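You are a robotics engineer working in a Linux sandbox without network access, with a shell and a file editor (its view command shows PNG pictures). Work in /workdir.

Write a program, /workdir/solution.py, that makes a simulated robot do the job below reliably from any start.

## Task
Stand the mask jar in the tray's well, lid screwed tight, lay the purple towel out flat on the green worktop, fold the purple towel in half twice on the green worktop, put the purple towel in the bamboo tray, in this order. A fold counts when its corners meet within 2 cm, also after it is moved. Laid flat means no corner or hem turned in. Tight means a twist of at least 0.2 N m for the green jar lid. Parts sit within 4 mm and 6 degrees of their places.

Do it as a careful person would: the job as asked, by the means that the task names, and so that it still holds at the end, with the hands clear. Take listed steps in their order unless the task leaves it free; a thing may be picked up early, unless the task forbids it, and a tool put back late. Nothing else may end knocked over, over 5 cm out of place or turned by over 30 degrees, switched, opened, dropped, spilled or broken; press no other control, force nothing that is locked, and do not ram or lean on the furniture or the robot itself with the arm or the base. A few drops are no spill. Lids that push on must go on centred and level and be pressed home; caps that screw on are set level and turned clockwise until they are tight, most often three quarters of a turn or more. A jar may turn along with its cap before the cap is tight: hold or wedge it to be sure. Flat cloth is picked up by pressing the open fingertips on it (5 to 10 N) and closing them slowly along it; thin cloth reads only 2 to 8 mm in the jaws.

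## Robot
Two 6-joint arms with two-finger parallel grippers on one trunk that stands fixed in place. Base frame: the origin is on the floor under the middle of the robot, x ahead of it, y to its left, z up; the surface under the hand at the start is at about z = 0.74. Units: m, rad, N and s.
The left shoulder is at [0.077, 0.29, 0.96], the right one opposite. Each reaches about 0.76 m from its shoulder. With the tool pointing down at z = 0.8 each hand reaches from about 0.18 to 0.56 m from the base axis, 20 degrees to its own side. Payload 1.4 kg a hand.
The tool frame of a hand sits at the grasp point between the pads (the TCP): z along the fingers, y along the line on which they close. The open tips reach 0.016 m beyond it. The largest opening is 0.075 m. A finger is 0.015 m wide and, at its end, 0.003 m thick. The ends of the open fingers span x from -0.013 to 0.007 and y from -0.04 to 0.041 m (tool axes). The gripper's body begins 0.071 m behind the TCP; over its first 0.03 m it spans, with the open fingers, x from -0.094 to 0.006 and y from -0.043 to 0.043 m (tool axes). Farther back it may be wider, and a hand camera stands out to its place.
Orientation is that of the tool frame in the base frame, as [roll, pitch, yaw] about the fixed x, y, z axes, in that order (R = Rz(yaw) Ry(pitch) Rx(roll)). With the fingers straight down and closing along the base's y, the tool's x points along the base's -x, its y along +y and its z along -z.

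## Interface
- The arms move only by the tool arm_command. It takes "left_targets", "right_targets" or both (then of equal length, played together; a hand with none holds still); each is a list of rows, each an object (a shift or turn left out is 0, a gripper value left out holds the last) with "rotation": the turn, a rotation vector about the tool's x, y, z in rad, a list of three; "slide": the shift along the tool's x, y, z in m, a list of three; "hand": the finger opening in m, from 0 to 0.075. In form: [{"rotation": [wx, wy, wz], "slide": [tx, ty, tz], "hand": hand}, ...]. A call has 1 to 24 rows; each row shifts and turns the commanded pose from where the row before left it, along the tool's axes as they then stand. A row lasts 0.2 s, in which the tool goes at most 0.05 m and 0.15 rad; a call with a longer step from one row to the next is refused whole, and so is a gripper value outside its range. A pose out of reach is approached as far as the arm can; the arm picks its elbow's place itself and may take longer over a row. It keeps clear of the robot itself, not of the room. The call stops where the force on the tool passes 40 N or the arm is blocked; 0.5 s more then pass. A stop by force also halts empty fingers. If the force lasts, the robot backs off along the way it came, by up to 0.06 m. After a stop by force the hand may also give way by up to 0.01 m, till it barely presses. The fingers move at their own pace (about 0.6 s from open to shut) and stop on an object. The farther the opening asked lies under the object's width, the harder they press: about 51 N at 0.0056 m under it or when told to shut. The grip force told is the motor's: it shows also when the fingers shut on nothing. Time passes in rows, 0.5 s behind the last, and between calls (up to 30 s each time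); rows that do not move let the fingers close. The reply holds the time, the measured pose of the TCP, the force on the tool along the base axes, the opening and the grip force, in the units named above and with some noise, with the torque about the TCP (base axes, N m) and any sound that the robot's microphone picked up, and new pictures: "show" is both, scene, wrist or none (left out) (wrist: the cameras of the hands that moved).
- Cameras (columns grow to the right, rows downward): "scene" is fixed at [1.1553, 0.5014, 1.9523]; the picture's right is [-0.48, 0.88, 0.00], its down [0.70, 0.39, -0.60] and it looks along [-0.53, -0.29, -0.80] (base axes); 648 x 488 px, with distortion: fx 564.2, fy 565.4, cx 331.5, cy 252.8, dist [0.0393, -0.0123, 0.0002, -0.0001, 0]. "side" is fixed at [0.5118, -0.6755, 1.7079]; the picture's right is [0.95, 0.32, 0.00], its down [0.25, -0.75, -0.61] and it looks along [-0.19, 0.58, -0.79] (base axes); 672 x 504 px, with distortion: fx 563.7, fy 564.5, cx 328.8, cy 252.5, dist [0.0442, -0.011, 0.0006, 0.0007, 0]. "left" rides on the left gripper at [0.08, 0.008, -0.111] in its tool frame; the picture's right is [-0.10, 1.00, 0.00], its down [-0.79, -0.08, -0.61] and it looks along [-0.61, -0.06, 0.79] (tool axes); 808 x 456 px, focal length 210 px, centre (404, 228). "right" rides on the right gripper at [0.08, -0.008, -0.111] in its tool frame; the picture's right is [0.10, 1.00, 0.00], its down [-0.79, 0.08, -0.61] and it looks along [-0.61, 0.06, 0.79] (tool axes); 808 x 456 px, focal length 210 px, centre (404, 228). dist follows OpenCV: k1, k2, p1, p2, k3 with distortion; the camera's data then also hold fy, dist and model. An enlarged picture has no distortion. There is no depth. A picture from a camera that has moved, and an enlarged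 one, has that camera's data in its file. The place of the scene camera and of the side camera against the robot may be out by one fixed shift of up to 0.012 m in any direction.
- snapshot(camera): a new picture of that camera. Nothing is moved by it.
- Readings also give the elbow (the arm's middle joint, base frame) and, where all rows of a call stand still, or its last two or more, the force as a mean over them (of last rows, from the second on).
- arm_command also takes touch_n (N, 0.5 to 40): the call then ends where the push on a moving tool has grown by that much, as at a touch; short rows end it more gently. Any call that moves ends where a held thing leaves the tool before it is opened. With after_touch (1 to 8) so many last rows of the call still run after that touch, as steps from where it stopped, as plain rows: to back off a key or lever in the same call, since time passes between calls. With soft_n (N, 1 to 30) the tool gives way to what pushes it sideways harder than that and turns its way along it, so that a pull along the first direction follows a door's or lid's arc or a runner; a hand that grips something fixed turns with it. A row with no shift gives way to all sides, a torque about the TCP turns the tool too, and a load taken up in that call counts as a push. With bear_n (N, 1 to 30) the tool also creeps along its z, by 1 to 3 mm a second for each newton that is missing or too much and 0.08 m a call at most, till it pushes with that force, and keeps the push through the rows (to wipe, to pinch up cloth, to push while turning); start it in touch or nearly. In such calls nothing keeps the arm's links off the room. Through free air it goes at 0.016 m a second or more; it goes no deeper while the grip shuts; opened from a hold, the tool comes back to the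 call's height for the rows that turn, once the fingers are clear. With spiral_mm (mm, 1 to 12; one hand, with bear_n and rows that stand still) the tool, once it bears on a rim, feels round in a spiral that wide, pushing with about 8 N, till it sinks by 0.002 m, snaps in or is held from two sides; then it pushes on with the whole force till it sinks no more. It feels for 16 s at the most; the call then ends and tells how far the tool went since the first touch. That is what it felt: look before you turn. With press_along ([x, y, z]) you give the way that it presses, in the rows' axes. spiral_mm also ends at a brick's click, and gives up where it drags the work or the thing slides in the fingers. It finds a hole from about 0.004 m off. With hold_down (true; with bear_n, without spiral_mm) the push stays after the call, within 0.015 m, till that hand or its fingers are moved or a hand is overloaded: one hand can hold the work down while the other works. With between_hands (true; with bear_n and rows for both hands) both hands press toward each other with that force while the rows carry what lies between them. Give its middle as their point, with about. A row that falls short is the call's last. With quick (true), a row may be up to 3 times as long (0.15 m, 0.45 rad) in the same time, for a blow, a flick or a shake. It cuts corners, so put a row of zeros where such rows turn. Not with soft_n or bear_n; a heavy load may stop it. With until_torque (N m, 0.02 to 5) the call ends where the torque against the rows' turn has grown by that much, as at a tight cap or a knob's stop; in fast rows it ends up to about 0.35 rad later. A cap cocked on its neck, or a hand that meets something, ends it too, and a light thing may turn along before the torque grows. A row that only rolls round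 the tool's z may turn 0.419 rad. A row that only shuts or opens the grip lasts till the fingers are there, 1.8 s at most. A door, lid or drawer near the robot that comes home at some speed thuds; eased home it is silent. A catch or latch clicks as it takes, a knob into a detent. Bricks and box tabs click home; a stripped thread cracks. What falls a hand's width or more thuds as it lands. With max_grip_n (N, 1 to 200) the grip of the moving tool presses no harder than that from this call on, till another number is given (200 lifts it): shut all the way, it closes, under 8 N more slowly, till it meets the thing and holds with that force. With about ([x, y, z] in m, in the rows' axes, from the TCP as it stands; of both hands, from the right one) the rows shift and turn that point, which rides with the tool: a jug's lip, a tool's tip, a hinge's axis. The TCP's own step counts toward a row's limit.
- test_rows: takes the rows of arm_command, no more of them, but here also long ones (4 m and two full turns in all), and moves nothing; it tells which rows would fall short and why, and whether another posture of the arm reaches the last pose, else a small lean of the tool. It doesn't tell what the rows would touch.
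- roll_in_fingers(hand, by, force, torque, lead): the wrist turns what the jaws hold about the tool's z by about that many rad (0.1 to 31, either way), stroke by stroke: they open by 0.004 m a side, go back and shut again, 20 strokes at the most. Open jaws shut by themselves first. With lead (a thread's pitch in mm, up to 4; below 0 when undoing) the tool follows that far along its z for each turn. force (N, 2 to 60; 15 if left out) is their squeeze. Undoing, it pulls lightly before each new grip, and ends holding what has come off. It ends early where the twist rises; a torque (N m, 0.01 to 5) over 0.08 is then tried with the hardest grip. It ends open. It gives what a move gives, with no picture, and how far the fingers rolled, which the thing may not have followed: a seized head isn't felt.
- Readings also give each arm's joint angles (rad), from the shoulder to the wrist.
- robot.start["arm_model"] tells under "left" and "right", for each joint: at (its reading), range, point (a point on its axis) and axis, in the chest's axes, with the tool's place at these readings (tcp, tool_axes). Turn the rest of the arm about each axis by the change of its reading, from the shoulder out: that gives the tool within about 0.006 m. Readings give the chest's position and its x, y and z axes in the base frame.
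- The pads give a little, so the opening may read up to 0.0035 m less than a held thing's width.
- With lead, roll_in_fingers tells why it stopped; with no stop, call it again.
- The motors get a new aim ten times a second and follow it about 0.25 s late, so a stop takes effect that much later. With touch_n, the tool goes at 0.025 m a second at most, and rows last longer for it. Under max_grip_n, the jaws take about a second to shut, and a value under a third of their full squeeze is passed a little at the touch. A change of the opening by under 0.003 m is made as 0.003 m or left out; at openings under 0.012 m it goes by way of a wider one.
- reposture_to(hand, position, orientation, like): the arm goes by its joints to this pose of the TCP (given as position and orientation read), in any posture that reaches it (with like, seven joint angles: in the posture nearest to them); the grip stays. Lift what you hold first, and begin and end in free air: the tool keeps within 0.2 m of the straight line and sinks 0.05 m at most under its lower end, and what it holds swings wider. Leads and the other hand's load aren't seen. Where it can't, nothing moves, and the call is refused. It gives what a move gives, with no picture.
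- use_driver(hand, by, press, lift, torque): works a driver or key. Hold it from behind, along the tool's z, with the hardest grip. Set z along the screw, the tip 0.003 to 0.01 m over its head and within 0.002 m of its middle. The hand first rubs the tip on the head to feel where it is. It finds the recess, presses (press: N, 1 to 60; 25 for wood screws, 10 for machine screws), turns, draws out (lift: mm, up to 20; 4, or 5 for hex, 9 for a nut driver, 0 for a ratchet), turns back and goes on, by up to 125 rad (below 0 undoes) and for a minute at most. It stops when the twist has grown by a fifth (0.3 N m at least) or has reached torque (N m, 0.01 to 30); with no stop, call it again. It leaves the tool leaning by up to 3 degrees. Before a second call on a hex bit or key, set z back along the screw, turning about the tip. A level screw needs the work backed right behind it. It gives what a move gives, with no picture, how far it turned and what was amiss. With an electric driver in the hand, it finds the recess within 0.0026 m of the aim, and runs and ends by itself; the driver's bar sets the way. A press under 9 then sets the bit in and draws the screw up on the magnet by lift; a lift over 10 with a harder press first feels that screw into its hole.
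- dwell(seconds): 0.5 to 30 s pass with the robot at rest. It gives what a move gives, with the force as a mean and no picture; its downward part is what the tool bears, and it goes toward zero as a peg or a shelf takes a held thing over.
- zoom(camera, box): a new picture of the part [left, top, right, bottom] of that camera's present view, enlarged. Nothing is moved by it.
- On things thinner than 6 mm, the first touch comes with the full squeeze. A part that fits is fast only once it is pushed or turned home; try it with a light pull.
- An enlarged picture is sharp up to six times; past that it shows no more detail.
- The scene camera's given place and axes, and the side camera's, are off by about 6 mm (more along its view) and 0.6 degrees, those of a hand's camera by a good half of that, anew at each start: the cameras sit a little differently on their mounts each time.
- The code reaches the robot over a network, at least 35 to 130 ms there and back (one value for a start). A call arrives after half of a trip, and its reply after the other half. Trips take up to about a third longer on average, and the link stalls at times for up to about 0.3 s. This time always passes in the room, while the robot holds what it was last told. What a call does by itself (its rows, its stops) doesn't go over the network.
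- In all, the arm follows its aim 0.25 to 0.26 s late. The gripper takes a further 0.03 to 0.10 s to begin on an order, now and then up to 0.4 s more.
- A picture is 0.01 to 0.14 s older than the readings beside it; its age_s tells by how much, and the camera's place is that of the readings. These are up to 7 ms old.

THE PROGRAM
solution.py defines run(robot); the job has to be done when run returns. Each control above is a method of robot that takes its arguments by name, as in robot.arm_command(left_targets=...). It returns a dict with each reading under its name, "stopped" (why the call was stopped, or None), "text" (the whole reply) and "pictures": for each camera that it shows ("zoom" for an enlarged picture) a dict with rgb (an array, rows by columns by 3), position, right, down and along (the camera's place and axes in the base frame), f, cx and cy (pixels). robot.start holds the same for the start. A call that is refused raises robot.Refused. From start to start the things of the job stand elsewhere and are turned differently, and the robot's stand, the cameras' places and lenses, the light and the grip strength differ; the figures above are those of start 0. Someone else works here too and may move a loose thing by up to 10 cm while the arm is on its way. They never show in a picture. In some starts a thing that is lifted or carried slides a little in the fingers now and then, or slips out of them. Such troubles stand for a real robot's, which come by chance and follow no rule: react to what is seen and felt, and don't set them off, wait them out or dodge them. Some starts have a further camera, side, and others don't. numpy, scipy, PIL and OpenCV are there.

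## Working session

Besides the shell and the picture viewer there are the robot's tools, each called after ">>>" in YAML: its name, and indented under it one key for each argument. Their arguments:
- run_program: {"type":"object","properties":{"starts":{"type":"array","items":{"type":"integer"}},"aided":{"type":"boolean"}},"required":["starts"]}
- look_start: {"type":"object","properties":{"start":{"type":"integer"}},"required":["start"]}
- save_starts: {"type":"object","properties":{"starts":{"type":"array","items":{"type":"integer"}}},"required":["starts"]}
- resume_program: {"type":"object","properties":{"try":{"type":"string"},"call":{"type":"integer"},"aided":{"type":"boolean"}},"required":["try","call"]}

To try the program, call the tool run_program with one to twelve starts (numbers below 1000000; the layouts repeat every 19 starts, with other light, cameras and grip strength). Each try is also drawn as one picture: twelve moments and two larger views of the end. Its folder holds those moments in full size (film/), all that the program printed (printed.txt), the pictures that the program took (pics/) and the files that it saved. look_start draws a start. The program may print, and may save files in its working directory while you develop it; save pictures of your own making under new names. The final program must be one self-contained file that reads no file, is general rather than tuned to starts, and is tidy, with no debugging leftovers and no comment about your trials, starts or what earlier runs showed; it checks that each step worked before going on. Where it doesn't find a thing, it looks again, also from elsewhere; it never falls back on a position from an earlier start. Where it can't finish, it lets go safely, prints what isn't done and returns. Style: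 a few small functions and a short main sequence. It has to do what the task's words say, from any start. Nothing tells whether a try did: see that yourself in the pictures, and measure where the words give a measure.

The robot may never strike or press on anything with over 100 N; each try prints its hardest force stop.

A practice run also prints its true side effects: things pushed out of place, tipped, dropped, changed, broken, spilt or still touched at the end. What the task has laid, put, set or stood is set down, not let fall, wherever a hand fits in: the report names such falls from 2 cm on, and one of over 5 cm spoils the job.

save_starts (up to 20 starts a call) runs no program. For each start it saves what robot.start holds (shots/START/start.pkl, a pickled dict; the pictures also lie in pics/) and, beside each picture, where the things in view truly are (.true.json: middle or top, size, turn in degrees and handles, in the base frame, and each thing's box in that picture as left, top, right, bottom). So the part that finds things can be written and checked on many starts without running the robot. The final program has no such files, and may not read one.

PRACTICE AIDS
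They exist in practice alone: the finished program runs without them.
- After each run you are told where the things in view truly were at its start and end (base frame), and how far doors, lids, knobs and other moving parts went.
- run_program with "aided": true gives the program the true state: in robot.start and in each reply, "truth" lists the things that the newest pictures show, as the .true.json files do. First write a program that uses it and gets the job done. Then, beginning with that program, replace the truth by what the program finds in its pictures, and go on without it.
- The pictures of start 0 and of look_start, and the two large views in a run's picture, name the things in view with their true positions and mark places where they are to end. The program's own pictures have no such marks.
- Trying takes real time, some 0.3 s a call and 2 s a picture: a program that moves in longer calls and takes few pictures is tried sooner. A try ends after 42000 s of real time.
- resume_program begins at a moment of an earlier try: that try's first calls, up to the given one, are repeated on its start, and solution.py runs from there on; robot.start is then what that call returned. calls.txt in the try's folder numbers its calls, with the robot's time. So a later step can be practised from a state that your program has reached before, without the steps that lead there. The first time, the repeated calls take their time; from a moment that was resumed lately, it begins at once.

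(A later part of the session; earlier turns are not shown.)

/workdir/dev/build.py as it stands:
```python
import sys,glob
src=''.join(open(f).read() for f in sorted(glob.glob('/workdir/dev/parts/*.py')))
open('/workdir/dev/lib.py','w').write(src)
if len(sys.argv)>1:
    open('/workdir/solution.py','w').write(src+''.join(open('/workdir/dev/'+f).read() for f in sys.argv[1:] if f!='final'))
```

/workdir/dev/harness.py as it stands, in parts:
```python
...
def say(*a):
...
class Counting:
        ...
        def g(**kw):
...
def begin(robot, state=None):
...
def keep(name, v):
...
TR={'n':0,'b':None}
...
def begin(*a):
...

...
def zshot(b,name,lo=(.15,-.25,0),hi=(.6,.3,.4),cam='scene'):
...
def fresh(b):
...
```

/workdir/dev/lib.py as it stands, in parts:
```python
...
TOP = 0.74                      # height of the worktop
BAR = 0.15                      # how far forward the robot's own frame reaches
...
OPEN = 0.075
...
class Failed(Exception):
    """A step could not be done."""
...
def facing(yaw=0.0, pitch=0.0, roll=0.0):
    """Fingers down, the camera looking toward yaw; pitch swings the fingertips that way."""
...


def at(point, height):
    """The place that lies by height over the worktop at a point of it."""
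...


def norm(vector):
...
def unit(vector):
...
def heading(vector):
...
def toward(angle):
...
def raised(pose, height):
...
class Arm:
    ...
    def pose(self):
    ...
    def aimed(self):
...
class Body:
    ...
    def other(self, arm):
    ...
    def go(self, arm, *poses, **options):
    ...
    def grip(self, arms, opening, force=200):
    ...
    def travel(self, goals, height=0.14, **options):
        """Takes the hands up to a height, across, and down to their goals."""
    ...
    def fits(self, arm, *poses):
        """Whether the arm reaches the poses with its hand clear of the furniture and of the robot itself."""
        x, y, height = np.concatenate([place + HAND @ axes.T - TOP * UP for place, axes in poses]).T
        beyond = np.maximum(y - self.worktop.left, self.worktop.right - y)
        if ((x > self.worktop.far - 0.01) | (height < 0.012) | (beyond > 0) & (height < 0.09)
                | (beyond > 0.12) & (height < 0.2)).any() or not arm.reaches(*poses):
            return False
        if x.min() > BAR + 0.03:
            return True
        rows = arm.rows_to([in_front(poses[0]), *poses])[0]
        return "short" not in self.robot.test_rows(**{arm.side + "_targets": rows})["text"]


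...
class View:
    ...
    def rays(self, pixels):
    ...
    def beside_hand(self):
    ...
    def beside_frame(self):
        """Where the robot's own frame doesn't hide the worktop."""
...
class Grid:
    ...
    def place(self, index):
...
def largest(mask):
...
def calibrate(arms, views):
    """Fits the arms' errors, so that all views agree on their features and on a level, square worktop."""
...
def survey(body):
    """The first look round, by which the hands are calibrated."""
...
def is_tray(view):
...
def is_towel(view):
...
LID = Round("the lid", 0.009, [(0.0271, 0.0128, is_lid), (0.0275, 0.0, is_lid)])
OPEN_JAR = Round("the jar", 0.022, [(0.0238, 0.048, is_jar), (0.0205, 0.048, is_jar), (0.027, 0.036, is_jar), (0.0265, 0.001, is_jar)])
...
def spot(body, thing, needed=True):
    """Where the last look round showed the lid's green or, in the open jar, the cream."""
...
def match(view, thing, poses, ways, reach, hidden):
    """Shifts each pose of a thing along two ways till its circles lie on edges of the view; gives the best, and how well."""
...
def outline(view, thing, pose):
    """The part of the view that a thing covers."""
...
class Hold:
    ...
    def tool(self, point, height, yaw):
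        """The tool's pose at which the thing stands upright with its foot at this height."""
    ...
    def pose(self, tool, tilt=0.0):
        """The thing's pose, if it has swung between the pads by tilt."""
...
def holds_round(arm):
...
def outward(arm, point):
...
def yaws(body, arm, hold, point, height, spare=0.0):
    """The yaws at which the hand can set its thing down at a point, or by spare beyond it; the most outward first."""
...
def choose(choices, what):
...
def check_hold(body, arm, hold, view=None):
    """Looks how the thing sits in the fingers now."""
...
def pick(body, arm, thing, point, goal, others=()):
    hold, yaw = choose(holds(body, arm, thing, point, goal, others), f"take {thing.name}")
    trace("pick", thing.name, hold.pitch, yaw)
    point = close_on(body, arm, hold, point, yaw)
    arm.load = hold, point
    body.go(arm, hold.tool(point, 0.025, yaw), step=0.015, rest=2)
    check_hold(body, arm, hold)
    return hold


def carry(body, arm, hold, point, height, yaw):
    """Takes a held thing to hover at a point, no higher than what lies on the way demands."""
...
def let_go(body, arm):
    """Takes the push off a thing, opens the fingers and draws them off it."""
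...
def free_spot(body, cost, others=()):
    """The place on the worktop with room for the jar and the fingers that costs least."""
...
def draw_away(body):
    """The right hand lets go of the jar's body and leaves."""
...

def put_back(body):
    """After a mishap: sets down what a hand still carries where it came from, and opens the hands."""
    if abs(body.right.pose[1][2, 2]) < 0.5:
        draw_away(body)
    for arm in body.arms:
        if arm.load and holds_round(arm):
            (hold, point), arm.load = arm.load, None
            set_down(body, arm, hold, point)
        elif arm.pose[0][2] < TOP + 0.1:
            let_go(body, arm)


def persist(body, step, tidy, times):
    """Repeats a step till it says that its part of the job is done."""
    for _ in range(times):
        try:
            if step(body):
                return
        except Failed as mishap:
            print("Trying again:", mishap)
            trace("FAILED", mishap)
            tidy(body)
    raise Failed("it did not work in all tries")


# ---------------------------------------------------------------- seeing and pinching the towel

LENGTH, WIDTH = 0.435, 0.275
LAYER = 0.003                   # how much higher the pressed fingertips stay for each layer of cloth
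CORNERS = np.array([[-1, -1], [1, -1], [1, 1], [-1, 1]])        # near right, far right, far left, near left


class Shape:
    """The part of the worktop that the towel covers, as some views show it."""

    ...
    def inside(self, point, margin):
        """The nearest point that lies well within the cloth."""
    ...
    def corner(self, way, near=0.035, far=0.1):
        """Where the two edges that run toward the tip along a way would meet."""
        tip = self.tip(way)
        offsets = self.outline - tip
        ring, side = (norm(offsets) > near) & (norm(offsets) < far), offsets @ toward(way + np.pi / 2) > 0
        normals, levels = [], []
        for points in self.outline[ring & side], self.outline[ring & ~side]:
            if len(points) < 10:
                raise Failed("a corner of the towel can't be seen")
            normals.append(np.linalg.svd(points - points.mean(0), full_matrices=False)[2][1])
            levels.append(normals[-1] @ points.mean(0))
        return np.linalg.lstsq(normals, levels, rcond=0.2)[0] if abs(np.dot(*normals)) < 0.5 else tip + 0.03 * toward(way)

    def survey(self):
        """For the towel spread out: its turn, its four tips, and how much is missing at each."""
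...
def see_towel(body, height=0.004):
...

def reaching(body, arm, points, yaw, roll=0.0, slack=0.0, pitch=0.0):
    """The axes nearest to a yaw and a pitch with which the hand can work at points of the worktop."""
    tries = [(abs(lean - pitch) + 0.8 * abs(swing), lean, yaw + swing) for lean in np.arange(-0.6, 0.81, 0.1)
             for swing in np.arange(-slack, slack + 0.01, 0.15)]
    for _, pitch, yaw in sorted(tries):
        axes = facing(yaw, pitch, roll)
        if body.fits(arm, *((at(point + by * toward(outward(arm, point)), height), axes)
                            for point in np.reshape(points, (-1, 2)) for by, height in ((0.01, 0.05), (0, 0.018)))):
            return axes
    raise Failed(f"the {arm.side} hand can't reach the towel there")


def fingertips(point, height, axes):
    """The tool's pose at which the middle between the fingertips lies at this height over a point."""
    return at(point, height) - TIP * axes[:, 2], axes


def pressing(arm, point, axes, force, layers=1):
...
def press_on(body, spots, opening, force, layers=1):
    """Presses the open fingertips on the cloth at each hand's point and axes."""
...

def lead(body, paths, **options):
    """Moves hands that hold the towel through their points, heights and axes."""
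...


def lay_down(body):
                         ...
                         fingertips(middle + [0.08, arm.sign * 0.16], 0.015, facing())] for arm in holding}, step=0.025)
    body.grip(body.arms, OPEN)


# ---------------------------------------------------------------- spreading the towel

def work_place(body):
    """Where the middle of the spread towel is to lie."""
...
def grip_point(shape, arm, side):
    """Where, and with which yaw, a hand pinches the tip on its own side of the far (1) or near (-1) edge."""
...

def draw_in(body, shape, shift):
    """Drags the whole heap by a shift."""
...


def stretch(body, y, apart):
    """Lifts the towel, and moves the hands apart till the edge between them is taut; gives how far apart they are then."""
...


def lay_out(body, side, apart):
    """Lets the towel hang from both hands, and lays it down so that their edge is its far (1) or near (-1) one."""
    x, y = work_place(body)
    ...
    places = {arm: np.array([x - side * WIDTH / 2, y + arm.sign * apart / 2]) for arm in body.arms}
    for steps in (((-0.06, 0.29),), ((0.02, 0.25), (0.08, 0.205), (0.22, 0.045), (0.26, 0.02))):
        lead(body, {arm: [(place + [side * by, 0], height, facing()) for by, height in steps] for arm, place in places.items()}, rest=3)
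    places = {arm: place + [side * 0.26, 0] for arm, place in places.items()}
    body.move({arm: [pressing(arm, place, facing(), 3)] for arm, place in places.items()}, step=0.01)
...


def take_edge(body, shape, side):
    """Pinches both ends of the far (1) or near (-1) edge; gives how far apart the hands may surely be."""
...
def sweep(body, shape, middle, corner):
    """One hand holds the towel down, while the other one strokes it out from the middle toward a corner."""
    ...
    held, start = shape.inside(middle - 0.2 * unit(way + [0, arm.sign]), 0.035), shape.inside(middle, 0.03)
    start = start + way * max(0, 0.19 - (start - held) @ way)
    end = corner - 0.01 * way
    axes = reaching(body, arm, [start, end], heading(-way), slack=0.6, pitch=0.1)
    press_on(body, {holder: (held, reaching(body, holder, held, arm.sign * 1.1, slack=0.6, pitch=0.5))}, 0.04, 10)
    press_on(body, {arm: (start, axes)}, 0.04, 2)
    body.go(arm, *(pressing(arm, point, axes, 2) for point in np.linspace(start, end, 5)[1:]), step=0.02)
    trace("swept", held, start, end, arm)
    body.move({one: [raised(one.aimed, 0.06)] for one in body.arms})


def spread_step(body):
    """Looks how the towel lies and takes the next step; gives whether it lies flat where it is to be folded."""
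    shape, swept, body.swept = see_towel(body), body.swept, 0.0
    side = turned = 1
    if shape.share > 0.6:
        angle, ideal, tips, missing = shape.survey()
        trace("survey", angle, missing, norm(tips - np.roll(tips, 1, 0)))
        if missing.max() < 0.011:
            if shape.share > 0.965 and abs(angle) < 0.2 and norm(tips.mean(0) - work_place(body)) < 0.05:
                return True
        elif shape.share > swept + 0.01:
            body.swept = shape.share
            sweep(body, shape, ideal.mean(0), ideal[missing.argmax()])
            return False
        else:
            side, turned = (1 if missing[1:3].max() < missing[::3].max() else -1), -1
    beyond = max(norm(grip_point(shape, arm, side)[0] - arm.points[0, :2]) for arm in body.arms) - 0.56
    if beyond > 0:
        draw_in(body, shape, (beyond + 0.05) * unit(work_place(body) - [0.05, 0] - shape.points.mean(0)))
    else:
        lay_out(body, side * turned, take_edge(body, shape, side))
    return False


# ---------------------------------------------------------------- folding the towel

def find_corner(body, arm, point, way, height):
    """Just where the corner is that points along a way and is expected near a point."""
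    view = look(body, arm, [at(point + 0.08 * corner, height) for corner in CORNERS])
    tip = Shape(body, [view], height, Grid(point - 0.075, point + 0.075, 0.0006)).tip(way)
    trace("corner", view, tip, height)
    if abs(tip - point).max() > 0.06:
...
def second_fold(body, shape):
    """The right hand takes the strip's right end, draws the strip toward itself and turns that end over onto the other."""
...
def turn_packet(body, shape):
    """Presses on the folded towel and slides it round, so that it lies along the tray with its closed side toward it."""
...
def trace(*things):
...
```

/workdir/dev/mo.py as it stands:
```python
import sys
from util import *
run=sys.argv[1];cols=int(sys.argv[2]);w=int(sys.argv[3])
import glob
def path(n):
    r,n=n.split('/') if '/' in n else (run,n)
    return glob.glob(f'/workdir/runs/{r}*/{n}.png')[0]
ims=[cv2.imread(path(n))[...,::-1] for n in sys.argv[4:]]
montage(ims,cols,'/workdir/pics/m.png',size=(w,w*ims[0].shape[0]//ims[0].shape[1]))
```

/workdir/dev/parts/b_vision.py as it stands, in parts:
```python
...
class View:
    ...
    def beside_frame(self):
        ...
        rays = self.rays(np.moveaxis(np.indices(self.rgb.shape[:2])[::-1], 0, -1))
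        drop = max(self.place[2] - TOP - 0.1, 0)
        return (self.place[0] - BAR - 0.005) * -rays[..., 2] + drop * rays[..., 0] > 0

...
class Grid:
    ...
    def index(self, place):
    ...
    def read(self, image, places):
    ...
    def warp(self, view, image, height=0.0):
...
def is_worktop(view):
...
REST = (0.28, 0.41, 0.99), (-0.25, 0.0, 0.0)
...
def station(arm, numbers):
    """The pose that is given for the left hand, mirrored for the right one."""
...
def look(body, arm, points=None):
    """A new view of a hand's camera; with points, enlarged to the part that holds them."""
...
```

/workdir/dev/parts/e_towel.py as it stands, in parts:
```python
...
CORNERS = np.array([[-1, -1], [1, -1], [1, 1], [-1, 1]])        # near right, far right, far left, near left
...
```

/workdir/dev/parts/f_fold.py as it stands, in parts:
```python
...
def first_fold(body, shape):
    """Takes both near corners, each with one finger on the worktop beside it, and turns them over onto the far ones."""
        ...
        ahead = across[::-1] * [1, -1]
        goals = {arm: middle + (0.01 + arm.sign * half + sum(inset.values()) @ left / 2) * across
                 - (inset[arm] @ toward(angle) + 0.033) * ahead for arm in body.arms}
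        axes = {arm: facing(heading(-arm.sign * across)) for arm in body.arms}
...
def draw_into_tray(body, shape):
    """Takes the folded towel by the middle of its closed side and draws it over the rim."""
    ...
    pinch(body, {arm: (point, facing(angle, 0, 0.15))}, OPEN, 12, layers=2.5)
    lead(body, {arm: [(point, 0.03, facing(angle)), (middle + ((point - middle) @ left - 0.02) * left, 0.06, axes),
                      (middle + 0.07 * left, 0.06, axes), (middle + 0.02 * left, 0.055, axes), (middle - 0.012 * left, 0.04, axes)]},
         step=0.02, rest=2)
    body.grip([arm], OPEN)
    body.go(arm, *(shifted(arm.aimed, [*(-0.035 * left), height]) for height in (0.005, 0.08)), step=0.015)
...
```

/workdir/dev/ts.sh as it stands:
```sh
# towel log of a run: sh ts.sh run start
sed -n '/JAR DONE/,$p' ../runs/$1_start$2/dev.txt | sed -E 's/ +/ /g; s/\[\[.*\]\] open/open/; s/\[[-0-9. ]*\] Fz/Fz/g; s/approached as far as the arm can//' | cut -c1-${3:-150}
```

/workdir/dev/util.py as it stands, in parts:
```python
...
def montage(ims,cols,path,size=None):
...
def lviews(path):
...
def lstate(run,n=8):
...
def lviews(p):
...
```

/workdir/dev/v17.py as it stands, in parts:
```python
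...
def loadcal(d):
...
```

View /workdir/pics/m.png

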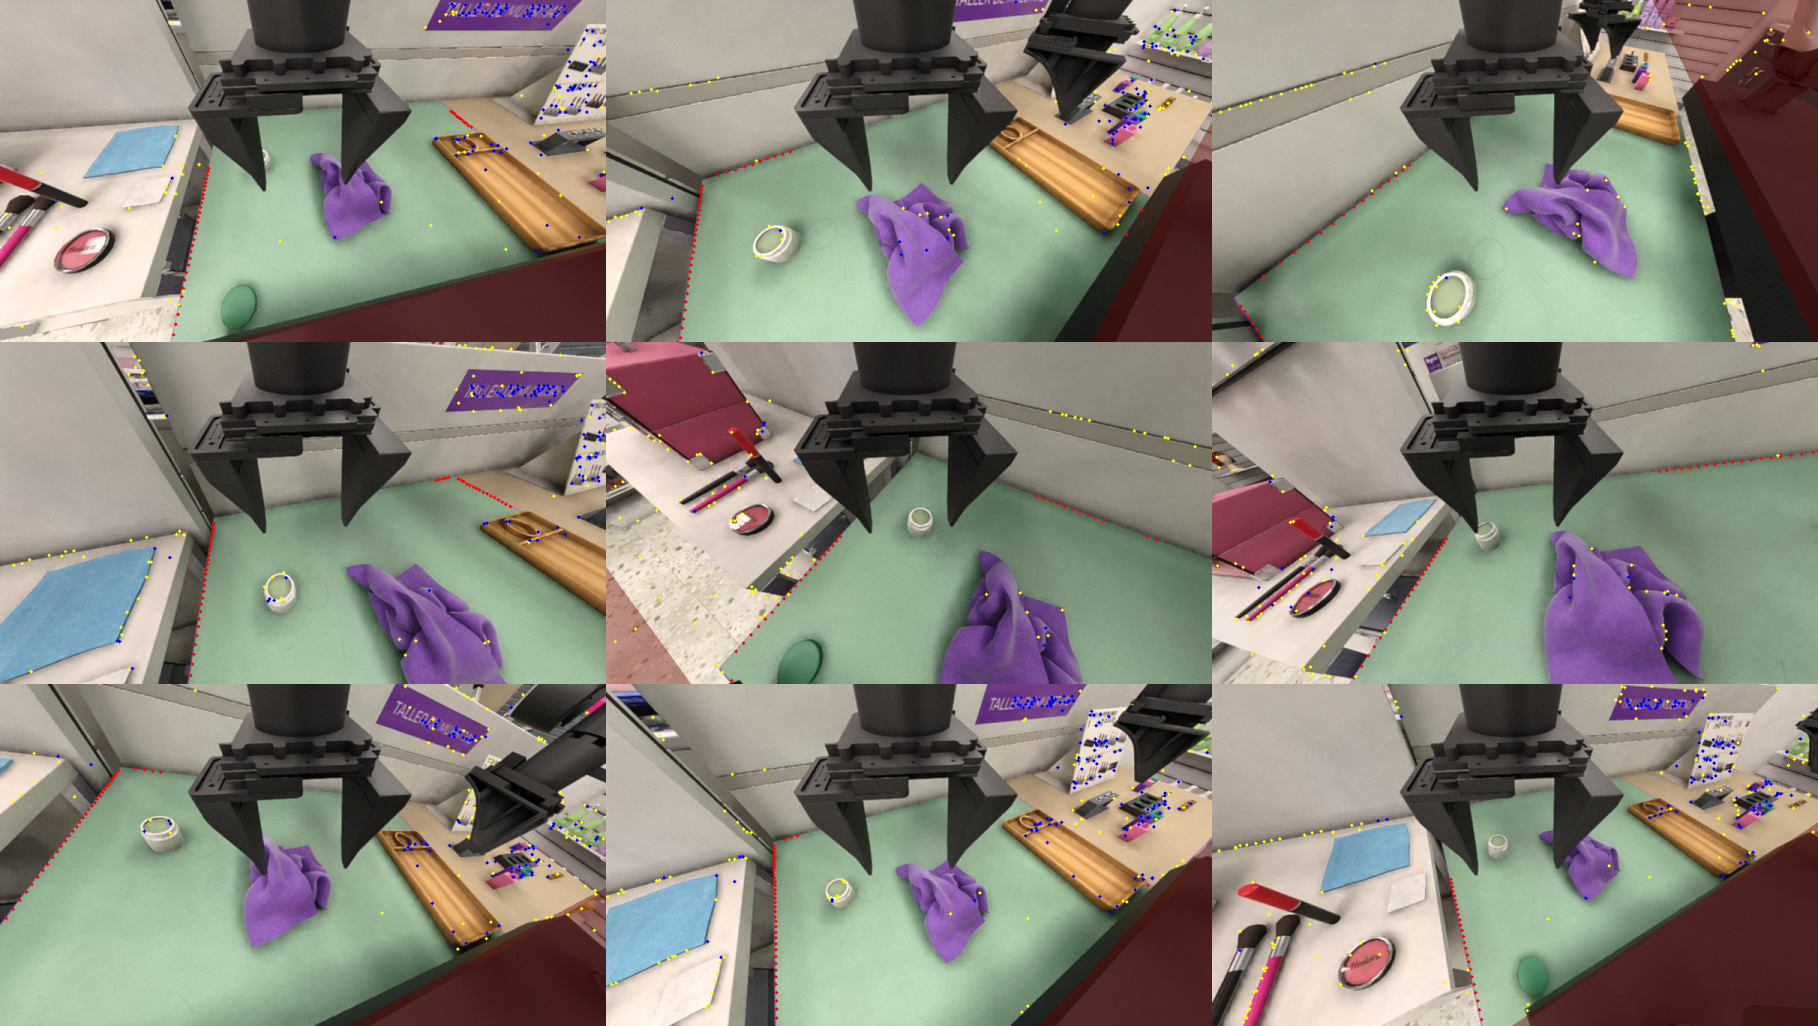

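```bash
cd /workdir/dev; cat > v20.py <<'E'
from v17 import *
# where the bar's lower front edge is: for dark pixels facing the robot, the largest x at several heights
for s in ('69','62'):
  c,arms,views=loadcal('/workdir/runs/068_start'+s);w=calibrate(arms,views);L=[]
  for v in views:
    m=largest((v.rgb.max(2)<70)&(v.beside_hand()>0)&ndimage.binary_dilation(~v.beside_frame(),iterations=70))
    if m.sum()<8000: continue
    r=v.rays(np.argwhere(m)[:,::-1]);r=r[r[:,2]<-.05];sl=np.percentile(r[:,0]/-r[:,2],99.5)
    L.append([v.place[0],v.place[2]-TOP,sl])
  L=np.array(L)
  for h in(.04,.06,.08,.1,.12): print(s,h,(L[:,0]+(L[:,1]-h)*L[:,2])*1e3)
E
python3 v20.py
cat > v21.py <<'E'
import glob,sys,re
from util import *
from lib import *
np.set_printoptions(suppress=True,precision=0,linewidth=220)
for d in sorted(glob.glob('/workdir/runs/'+sys.argv[1])):
    run=d.split('/')[-1]
    for l in open(d+'/dev.txt'):
        m=re.match(r'(\d+) shape ([.\d]+) .* (open .*)',l)
        if m and float(m[2])>.93:
            b=lstate(run,m[1]);s=Shape(b,lviews(f'{d}/views_{m[1]}.pkl'))
            try: a,ideal,tips,miss=s.survey()
            except Failed: continue
            e=np.roll(tips,-1,0)-tips;n=unit(e)[:,::-1]*[-1,1];dist=np.einsum('pkj,kj->pk',s.outline[:,None]-tips,n).min(1)
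            print(run[-2:],m[1],'%.3f'%s.share,m[3],'miss',miss*1e3,'sides',norm(e)*1e3,'notch %.0f bulge %.0f'%(dist.max()*1e3,-dist.min()*1e3),'diag %.0f'%((norm(tips[0]-tips[2])-norm(tips[1]-tips[3]))*1e3))
E
python3 v21.py '06[367]_*'
```

```text
69 0.04 [164.1 144.3 143.3 149.8 148.7 162.5 159.6 146.5 152.5 155.9]
69 0.06 [165.7 155.  154.2 171.  168.7 166.5 166.8 154.2 155.4 158.4]
69 0.08 [167.4 165.8 165.1 192.1 188.7 170.5 174.  162.  158.3 161. ]
69 0.1 [169.  176.5 175.9 213.2 208.7 174.5 181.2 169.8 161.1 163.6]
69 0.12 [170.7 187.3 186.8 234.3 228.7 178.5 188.3 177.6 164.  166.2]
62 0.04 [171.2 172.8 154.  159.7 173.7 191.9 160.  164.8 189.1 176.3]
62 0.06 [173.7 174.6 176.  179.5 178.3 194.5 168.3 172.1 190.7 178.3]
62 0.08 [176.3 176.4 198.  199.3 182.9 197.1 176.6 179.5 192.3 180.3]
62 0.1 [178.8 178.2 219.9 219.  187.5 199.7 184.9 186.8 193.9 182.3]
62 0.12 [181.4 180.  241.9 238.8 192.1 202.3 193.2 194.1 195.4 184.3]
46 168 0.952 open 0.93 top 10 miss [ 6. 10.  1.  8.] sides [263. 419. 272. 420.] notch 8 bulge 12 diag -46
46 187 1.014 open 1.0 top 9 miss [5. 4. 2. 1.] sides [271. 426. 274. 430.] notch 4 bulge 10 diag 14
57 148 0.965 open 0.96 top 19 miss [4. 0. 7. 6.] sides [275. 425. 255. 424.] notch 6 bulge 10 diag 2
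58 195 0.960 open 0.94 top 11 miss [ 6.  9.  0. 11.] sides [262. 422. 270. 420.] notch 7 bulge 14 diag -44
58 204 0.957 open 0.94 top 11 miss [ 3.  9.  1. 10.] sides [262. 417. 272. 424.] notch 11 bulge 13 diag -43
58 221 0.956 open 0.94 top 16 miss [12.  3.  7.  6.] sides [265. 415. 266. 428.] notch 8 bulge 8 diag 49
59 177 0.937 open 0.93 top 10 miss [ 6.  9. -1. 12.] sides [265. 424. 267. 420.] notch 10 bulge 10 diag -52
59 186 0.957 open 0.94 top 9 miss [ 6. 12. -0. 10.] sides [262. 423. 272. 420.] notch 7 bulge 14 diag -39
59 195 0.954 open 0.94 top 13 miss [ 4. 11.  1.  8.] sides [270. 421. 265. 419.] notch 11 bulge 9 diag -48
63 149 0.938 open 0.93 top 23 miss [22.  2.  9.  1.] sides [234. 427. 264. 429.] notch 3 bulge 21 diag -40
64 169 0.959 open 0.94 top 10 miss [1. 8. 2. 9.] sides [266. 425. 269. 425.] notch 8 bulge 10 diag -43
64 226 1.016 open 0.99 top 8 miss [ 2. -0.  3.  2.] sides [274. 431. 273. 431.] notch 4 bulge 8 diag 17
66 173 0.956 open 0.94 top 11 miss [6. 5. 3. 8.] sides [264. 422. 274. 423.] notch 10 bulge 11 diag -52
68 186 0.952 open 0.94 top 10 miss [ 4.  8.  1. 10.] sides [265. 419. 272. 422.] notch 12 bulge 12 diag -45
68 205 0.969 open 0.96 top 24 miss [ 6. -0.  7. 12.] sides [271. 423. 237. 426.] notch 8 bulge 27 diag 34
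68 233 0.971 open 0.95 top 21 miss [ 3. -0. 28.  2.] sides [270. 377. 267. 432.] notch 6 bulge 20 diag -32
66 218 1.019 open 0.99 top 8 miss [ 3. -0.  5.  2.] sides [276. 433. 269. 433.] notch 3 bulge 8 diag 13
66 238 0.986 open 0.97 top 25 miss [ 2.  4.  4. -1.] sides [273. 428. 268. 412.] notch 18 bulge 15 diag 38
66 260 1.010 open 0.99 top 9 miss [ 2.  4.  5. -0.] sides [272. 425. 275. 432.] notch 4 bulge 8 diag 19
66 279 1.019 open 1.0 top 10 miss [ 2.  0.  4. -0.] sides [277. 429. 275. 429.] notch 5 bulge 8 diag 12
66 301 1.011 open 0.99 top 10 miss [1. 3. 4. 2.] sides [271. 428. 274. 428.] notch 3 bulge 8 diag 20
```

```bash
cd /workdir/dev; python3 - <<'E'
def sub(f,old,new):
    s=open(f).read();assert s.count(old)==1,(f,old,s.count(old));open(f,'w').write(s.replace(old,new))
def between(f,a,b,new):
    s=open(f).read();i=s.index(a);j=s.index(b,i) if b else len(s);open(f,'w').write(s[:i]+new+s[j:])
open('ed.py','w').write('''def sub(f,old,new):
    f='parts/'+f if '_' in f[:2] else f
    s=open(f).read();assert s.count(old)==1,(f,old,s.count(old));open(f,'w').write(s.replace(old,new))
def between(f,a,b,new):
    f='parts/'+f if '_' in f[:2] else f
    s=open(f).read();i=s.index(a);j=s.index(b,i) if b else len(s);open(f,'w').write(s[:i]+new+s[j:])
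''')
sub('parts/b_vision.py','TOP - 0.1, 0)','TOP - 0.05, 0)')
sub('parts/a_motion.py','''        if x.min() > BAR + 0.03:
''','''        if x.min() > BAR + 0.03 and min(norm(pose[0] - self.other(arm).pose[0]) for pose in poses) > 0.25:
''')
f='parts/d_jar.py'
sub(f,'''    body.go(arm, hold.tool(point, 0.025, yaw), step=0.015, rest=2)
    check_hold(body, arm, hold)
    return hold
''','''    if body.go(arm, hold.tool(point, 0.025, yaw), step=0.015) or not holds_round(arm):
        raise Failed(f"{thing.name} slipped out of the fingers")
    return hold
''')
between(f,'def put_back(body):',None,'''def put_back(body):
    """After a mishap: lowers what a hand still carries till it rests on a free spot, and opens the hands."""
    if abs(body.right.pose[1][2, 2]) < 0.5:
        draw_away(body)
    for arm in body.arms:
        if arm.load and holds_round(arm):
            (hold, point), jar = arm.load, spot(body, OPEN_JAR, needed=False)
            others = [] if jar is None else [jar if hold.thing is LID else spot(body, LID)]
            point = free_spot(body, lambda places: norm(places - point) + 0.5 * norm(places - arm.points[0, :2]), others)
            yaw = choose(yaws(body, arm, hold, point, 0), f"set {hold.thing.name} down")
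            carry(body, arm, hold, point, 0.06, yaw)
            for height in np.arange(0.05, -0.06, -0.006):
                if body.go(arm, hold.tool(point, height, yaw)) or (arm.pose[0] - arm.aimed[0])[2] > 0.006:
                    break
        if arm.pose[0][2] < TOP + 0.1:
            let_go(body, arm)


def persist(body, step, tidy, times):
    """Repeats a step till it says that its part of the job is done."""
    untidy = False
    for _ in range(times):
        try:
            if untidy:
                tidy(body)
            untidy = False
            if step(body):
                return
        except Failed as mishap:
            print("Trying again:", mishap)
            trace("FAILED", mishap)
            untidy = True
    raise Failed("it did not work in all tries")
''')
f='parts/e_towel.py'
sub(f,'''                raise Failed("a corner of the towel can't be seen")
''','''                return tip + 0.03 * toward(way)
''')
between(f,'def reaching(','def fingertips(','''def postures(body, arm, points, yaw, slack=0.0, pitch=0.0):
    """The axes with which the hand can work at points of the worktop; first those nearest to a yaw and a pitch."""
    tries = [(abs(lean - pitch) + 0.8 * abs(swing), lean, yaw + swing) for lean in np.arange(-0.6, 0.81, 0.1)
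             for swing in np.arange(-slack, slack + 0.01, 0.15)]
    for _, pitch, yaw in sorted(tries):
        axes = facing(yaw, pitch)
        if body.fits(arm, *((at(point + by * toward(outward(arm, point)), height), axes)
                            for point in np.reshape(points, (-1, 2)) for by, height in ((0.01, 0.05), (0, 0.018)))):
            yield axes


def reaching(body, arm, points, yaw, slack=0.0, pitch=0.0):
    return choose(postures(body, arm, points, yaw, slack, pitch), "reach the towel")


''')
sub(f,'''    body.grip(body.arms, OPEN)


# ---''','''    body.grip(body.arms, OPEN)
    for arm in sorted(body.arms, key=lambda arm: -arm.pose[0][2]):
        body.travel({arm: station(arm, REST)})


# ---''')
between(f,'def draw_in(','def stretch(','''def slide(body, shape, point, shift):
    """Presses on the towel near a point and slides it by a shift."""
    point, layers = shape.inside(point, 0.035), 1 / max(shape.share, 0.3)
    arm = body.left if (point + shift / 2)[1] > 0 else body.right
    axes = reaching(body, arm, [point, point + shift], outward(arm, point), slack=0.6)
    press_on(body, {arm: (point, axes)}, 0.05, 6, layers)
    body.go(arm, *(pressing(arm, one, axes, 6, layers) for one in np.linspace(point, point + shift, 5)), step=0.02)
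    trace("slid", point, shift, arm)


''')
between(f,'''    for steps in (((-0.06, 0.29),)''','''        lead(body''','''    for steps in SWING[:1], SWING[1:]:
''')
sub(f,'''for by, height in steps] for arm, place in places.items()}, rest=3)''','''for by, height in steps] for arm, place in places.items()},
             step=0.048, rest=3)''')
sub(f,'''"""Lets the towel hang from both hands, and lays it down so''','''"""Lets the towel hang from both hands, and swings it down so''')
sub(f,'''near left

''','''near left
SWING = [(0.095, 0.28), (0.048, 0.277), (0.003, 0.262), (0.036, 0.228), (0.07, 0.196), (0.105, 0.165), (0.22, 0.045),
         (0.26, 0.02)]          # the hands' way in laying the towel out: distance from its free edge's place, and height

''')
between(f,'''    start = start + way * max(0, 0.19''','''    press_on(body, {arm: (start, axes)}, 0.04, 2)''','''    press_on(body, {holder: (held, reaching(body, holder, held, arm.sign * 1.1, slack=0.6, pitch=0.5))}, 0.04, 10)
    start = start + way * max(0, 0.19 - (start - held) @ way)
    end, axes = choose(((end, axes) for end in (corner - short * way for short in (0.01, 0.05, 0.09)) for side in (-1, 1)
                        for axes in postures(body, arm, [start, end], heading(side * way), 0.6, -0.1 * side)), "stroke the towel")
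''')
between(f,'def spread_step(',None,'''def spread_step(body):
    """Looks how the towel lies and takes the next step; gives whether it lies flat where it is to be folded."""
    shape, swept, body.swept = see_towel(body), body.swept, 0.0
    middle, place, side = shape.points.mean(0), work_place(body), 1
    turned = 1
    if shape.share > 0.6:
        angle, ideal, tips, missing = shape.survey()
        trace("survey", angle, missing)
        if abs(angle) > 0.75:
            end = -np.sign(angle) * 0.19 * toward(np.array([angle, 0]) + np.pi / 2).T
            slide(body, shape, middle + end[0], place + end[1] - middle - end[0])
            return False
        if missing.max() < 0.02:
            if shape.share > body.enough and missing.max() < 0.011 and abs(angle) < 0.2 and norm(middle - place) < 0.05:
                return True
            body.enough -= 0.005
        elif shape.share > swept + 0.01:
            body.swept = shape.share
            sweep(body, shape, ideal.mean(0), ideal[missing.argmax()])
            return False
        else:
            side, turned = (1 if missing[1:3].max() < missing[::3].max() else -1), body.face
            body.face *= -1
    beyond = max(norm(grip_point(shape, arm, side)[0] - arm.points[0, :2]) for arm in body.arms) - 0.56
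    if beyond > 0:
        way = unit(place - [0.05, 0] - middle)
        slide(body, shape, middle + 0.1 * shape.share * way, (beyond + 0.05) * way)
    else:
        lay_out(body, side * turned, take_edge(body, shape, side))
    return False
''')
E
cat > v22.py <<'E'
import sys
from util import *
from lib import *
ims=[]
for a in sys.argv[1:]:
    run,n=a.split(':');b=lstate(run,n);vs=lviews(f'/workdir/runs/{run}/views_{n}.pkl');s=Shape(b,vs);g=s.grid
    towel = sum(g.warp(v, is_towel(v) & v.clear, .004) for v in vs);bare = sum(g.warp(v, is_worktop(v) | is_tray(v), .004) for v in vs)
    I=np.dstack([towel*40,bare*40,s.mask*255]).clip(0,255).astype(np.uint8);ims.append(I[::-1,::-1])
montage(ims,3,'/workdir/pics/m.png',size=(500,352))
E
sh ts.sh 066 58 | head -12; python3 build.py; python3 v22.py 066_start58:145 066_start58:153 066_start61:175
```

```text
JAR DONE 142
145 shape 0.259 open 0.27 top 68
148 pinch l [562 80 25] Fz 9.6 gap 14.7
153 shape 0.309 open 0.31 top 59
156 pinch l [448 77 29] Fz 11.0 gap 13.9
161 shape 0.307 open 0.32 top 56
161 grip [493.2 86.4] -0.15
164 pinch l [496 89 21] Fz 10.6 gap 4.3
168 shape 0.458 open 0.44 top 56
168 grip [471.9 5.7] 1.10
171 pinch r [472 5 19] Fz 9.6 gap 4.6
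179 stretch 0.40 0.02308 0.0042 0.0043
```

View /workdir/pics/m.png

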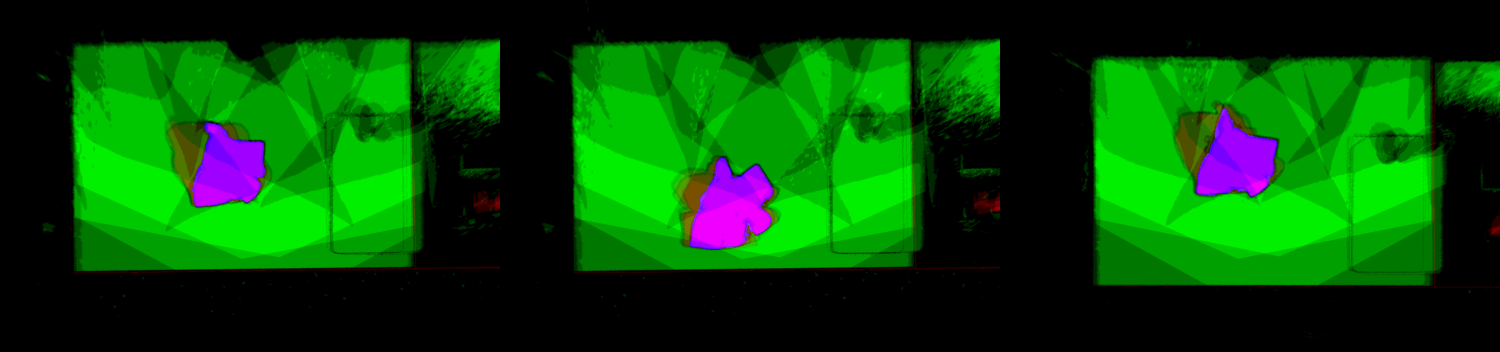

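```bash
cd /workdir/dev; python3 - <<'E'
from ed import *
sub('e_towel.py',"for arm in body.arms) - 0.56","for arm in body.arms) - 0.575")
sub('e_towel.py',"way = unit(place - [0.05, 0] - middle)","way = unit([BAR, 0] - middle)")
sub('e_towel.py',"(beyond + 0.05) * way","(beyond + 0.06) * way")
E
cat > exp58.py <<'E'
def pat(b,arm,p,yaw,layers,force=6,op=.03):
    press_on(b,{arm:(p,reaching(b,arm,p,yaw,.3))},op,force,layers);trace('pat',arm);b.go(arm,raised(arm.aimed,.07))
def side(b,name,p,yaw,arm=None,h=.03):
    arm=arm or b.left
    b.travel({arm:(at(p-.06*toward(yaw),h+.02),facing(yaw,1.25))},hand=OPEN,rest=2)
    v=look(b,arm,[at(p+.05*c,z) for c in CORNERS for z in(0,.05)]);cv2.imwrite(name+'.png',v.rgb[::-1,::-1,::-1]);keep(name,v)
    b.travel({arm:station(arm,REST)})
def close(b,name):
    c=fresh(b).mean(0);zshot(b,name,(c[0]-.1,c[1]-.1,0),(c[0]+.03,c[1]+.03,.05))
def run(robot):
    t=time.time();b=begin(robot);L,R=b.arms
    try:
        c=fresh(b)[:,:2];trace('pairs','start')
        zshot(b,'a0',(.3,-.2,0),(.5,.28,.03))
        pat(b,L,c[3]+[-.022,-.022],-np.pi/2,2);trace('pairs','patL');b.travel({L:station(L,REST)})
        pat(b,R,c[0]+[-.022,.022],np.pi/2,2);trace('pairs','patR')
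        second_fold(b,see_towel(b,.008));b.travel({R:station(R,REST)});close(b,'a1')
        c=fresh(b)[:,:2]
        pat(b,R,c[1]+[-.02,-.025],0,4);trace('stack','pat');b.travel({R:station(R,REST)});close(b,'a2')
        p=c[1]+[-.025,-.1];F=facing(np.pi/2)
        press_on(b,{R:(p,F)},.03,2,5);b.go(R,pressing(R,p+[0,.09],F,2,5),step=.015);trace('stroke',R);b.go(R,raised(R.aimed,.07));trace('stack','stroked')
        s=see_towel(b,.015);close(b,'a3')
        turn_packet(b,s)
        s=see_towel(b,.015)
    except Exception:
        import traceback;say(traceback.format_exc())
    say('wall',time.time()-t,b.reply['t'])
E
python3 build.py harness.py exp58.py
```

```text
(no output)
```

>>> resume_program:
  try: "066_start57"
  call: 174
  aided: true

```text
start 57: the program ran to its end; ended at 388 s after 63 calls; force stops 0; side effects: none; picture: runs/069_start57/film.png
truly, at the start (base frame, m): mask jar middle [0.412, 0.37, 0.764], turned 0.0 degrees; green jar lid middle [0.506, 0.371, 0.747], turned 146.0 degrees; purple towel middle [0.357, 0.093, 0.764], its own corners [[0.27, 0.072, 0.743], [0.391, -0.031, 0.743], [0.471, 0.134, 0.743], [0.257, 0.111, 0.765]], 26% lying open; green worktop top [0.435, -0.012, 0.74], turned -90.0 degrees; tray top [0.301, -0.348, 0.745], turned -90.0 degrees; bamboo tray middle [0.337, -0.348, 0.753], turned -90.0 degrees; tester wipe middle [0.404, 0.517, 0.804], its own corners [[0.373, 0.55, 0.803], [0.375, 0.49, 0.803], [0.435, 0.484, 0.803], [0.433, 0.544, 0.803]], 100% lying open; compact lid middle [0.305, 0.57, 0.814], turned to -0.0 degrees (shut 0.0, open 115.0); blush compact middle [0.305, 0.57, 0.805], turned -90.0 degrees
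truly, at the end (base frame, m): mask jar middle [0.469, -0.348, 0.769], turned -125.0 degrees; green jar lid middle [0.469, -0.348, 0.791], turned 179.0 degrees; purple towel middle [0.301, -0.1, 0.752], its own corners [[0.192, -0.034, 0.756], [0.208, -0.039, 0.768], [0.203, -0.03, 0.744], [0.196, -0.034, 0.75]], 27% lying open; green worktop top [0.435, -0.012, 0.74], turned -90.0 degrees; tray top [0.3, -0.348, 0.745], turned -90.0 degrees; compact lid middle [0.305, 0.57, 0.814], turned to -0.0 degrees (shut 0.0, open 115.0); blush compact middle [0.305, 0.57, 0.805], turned -90.0 degrees; tester wipe middle [0.404, 0.517, 0.804], its own corners [[0.373, 0.55, 0.803], [0.375, 0.49, 0.803], [0.435, 0.484, 0.803], [0.433, 0.544, 0.803]], 100% lying open; bamboo tray middle [0.337, -0.348, 0.753], turned -90.0 degrees; stray mascara middle [0.395, 0.63, 0.86], turned 0.0 degrees; pink scent flask middle [0.275, -0.633, 0.774], turned -85.0 degrees; tester brush middle [0.338, 0.687, 0.808], turned 86.0 degrees; atomiser pump middle [0.425, -0.653, 0.782], turned -90.0 degrees; purple scent flask middle [0.291, -0.703, 0.774], turned -87.0 degrees; glass cloth middle [0.538, 0.588, 0.803], its own corners [[0.459, 0.66, 0.804], [0.467, 0.512, 0.803], [0.614, 0.517, 0.803], [0.606, 0.665, 0.803]], 100% lying open; tester brush middle [0.338, 0.727, 0.808], turned 86.0 degrees
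truly, parts that move: compact lid turns from 0 (shut) to 115 (open) degrees: -0 at the start, -0 to -0 on the way, -0 at the end
```

```bash
cd /workdir/dev; sed -E 's/ +/ /g; s/\[\[.*\]\] open/open/' ../runs/069_start57/dev.txt | grep -v -E ' a[0-9] |shape' | cut -c1-150; ls ../runs/069_start57/*.png | xargs -n1 basename | tr '\n' ' '; python3 mo.py 069_start57 3 520 a0 a1 a2 a3 $(cd ../runs/069_start57; ls l*.png | sed 's/.png//'; ls c*.png | tail -1 | sed 's/.png//')
```

```text
from /workdir/runs/066_start57/state_174.pkl
176 start top-bottom R/L [5, 7] z [5, 11] [-6, 9] z [6, 16] at [462, -175] [468, 265]
180 pat l [447 244 20] [0.0 0.0 -1.56] Fz 5.7 gap 30.0
182 patL top-bottom R/L [5, 7] z [5, 11] [-5, 9] z [5, 11] at [462, -175] [469, 265]
185 pat r [444 -149 21] [0.0 -0.01 1.55] Fz 6.8 gap 30.0
187 patR top-bottom R/L [6, 7] z [4, 8] [-5, 9] z [5, 11] at [462, -175] [469, 265]
193 corner r [ 465. -165.] seen-true [(0, -3.0, 3.2), (1, 3.0, 10.2)]
195 inset [-31.1 8.6]
196 pinch r [436 -148 18] [0.16 0.14 -0.02] Fz 9.2 gap 13.6
199 corner r [481. 25.] seen-true [(2, -5.2, 7.8), (3, -0.3, 1.8)]
199 end open 0.3 top 172
203 landed [-1.2 -1. ] open 0.26 top 78
205 open at [481, 23] along [-2, 4, 8, -10] across [-4, 1, 0, 4] z [4, 10, 17, 31] spread 18
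207 FOLD2 at [481, 23] along [-2, 4, 8, -10] across [-4, 1, 0, 4] z [4, 10, 17, 31] spread 18
213 pat r [456 -14 28] [0.1 0.0 -0.01] Fz 7.4 gap 30.2
215 pat at [481, 23] along [-3, 4, 7, -8] across [-4, 1, 0, 4] z [4, 10, 17, 28] spread 16
221 stroke r [453 -5 33] [0.0 -0.01 1.56] Fz 2.4 gap 30.2
223 stroked at [478, 107] along [-2, 4, 7, -8] across [-4, 1, 0, 3] z [4, 10, 16, 28] spread 15
234 TURNED at [207, -34] along [-3, 4, 8, -8] across [-4, 0, 0, 5] z [4, 10, 16, 28] spread 17
wall 159.53841853141785 388.3
a0.png a1.png a2.png a3.png c193.png c199.png film.png l202.png o190.png o226.png o237.png 
```

View /workdir/pics/m.png

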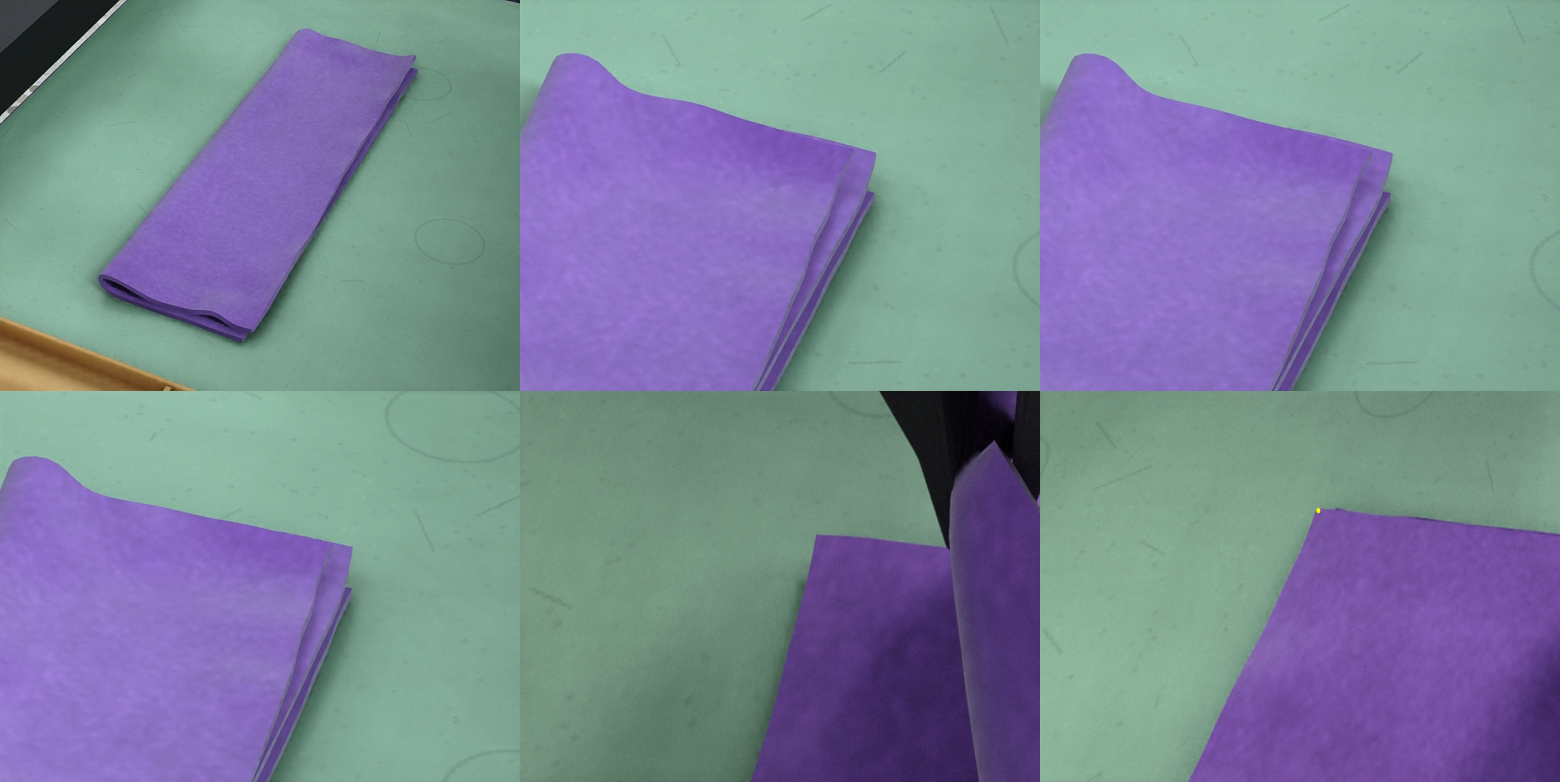

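```bash
cd /workdir/dev; python3 - <<'E'
from ed import *
sub('f_fold.py','''(0.01 + arm.sign * half''','''(0.014 + arm.sign * half''')
sub('f_fold.py','''toward(angle) + 0.033) * ahead''','''toward(angle) + 0.029 - arm.sign * 0.007) * ahead''')
sub('f_fold.py','''    lead(body, {arm: [(point, 0.03, facing(angle)), (middle + ((point - middle) @ left - 0.02) * left, 0.06, axes),
                      (middle + 0.07 * left, 0.06, axes), (middle + 0.02 * left, 0.055, axes), (middle - 0.012 * left, 0.04, axes)]},
         step=0.02, rest=2)
''','''    trace("stack", "pinched"); trace("pic", arm)
    for path in ([(point, 0.03, facing(angle)), (middle + ((point - middle) @ left - 0.02) * left, 0.06, axes)],
                      [(middle + 0.07 * left, 0.06, axes)], [(middle + 0.02 * left, 0.055, axes)], [(middle - 0.025 * left, 0.04, axes)]):
        lead(body, {arm: path}, step=0.02, rest=2); trace("stack", "way"); trace("pic", arm)
''')
E
cat >> harness.py <<'E'
_trace3=trace
def trace(tag,*a):
    b=TR['b']
    if tag=='pic':
        p=a[0].pose[0];zshot(b,f'p{b.robot.n}',(p[0]-.08,p[1]-.07,0),(p[0]+.08,p[1]+.12,.08))
    else: _trace3(tag,*a)
E
cat > exp59.py <<'E'
def run(robot):
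    t=time.time();b=begin(robot)
    try:
        first_fold(b,see_towel(b))
        second_fold(b,see_towel(b,.008))
        turn_packet(b,see_towel(b,.015))
        draw_into_tray(b,see_towel(b,.015))
        see_towel(b,.02)
    except Exception:
        import traceback;say(traceback.format_exc())
    say('wall',time.time()-t,b.reply['t'])
E
cat > fs.sh <<'E'
# fold log: sh fs.sh folder
sed -E 's/ +/ /g; s/\[\[.*\]\] open/open/; s/\[[-0-9. ]*\] Fz/Fz/g; s/, / /g' ../runs/$1/dev.txt | grep -v -E ' [ap][0-9]+ |shape|far open|end open|^from' | cut -c1-150
E
python3 build.py harness.py exp59.py
```

```text
(no output)
```

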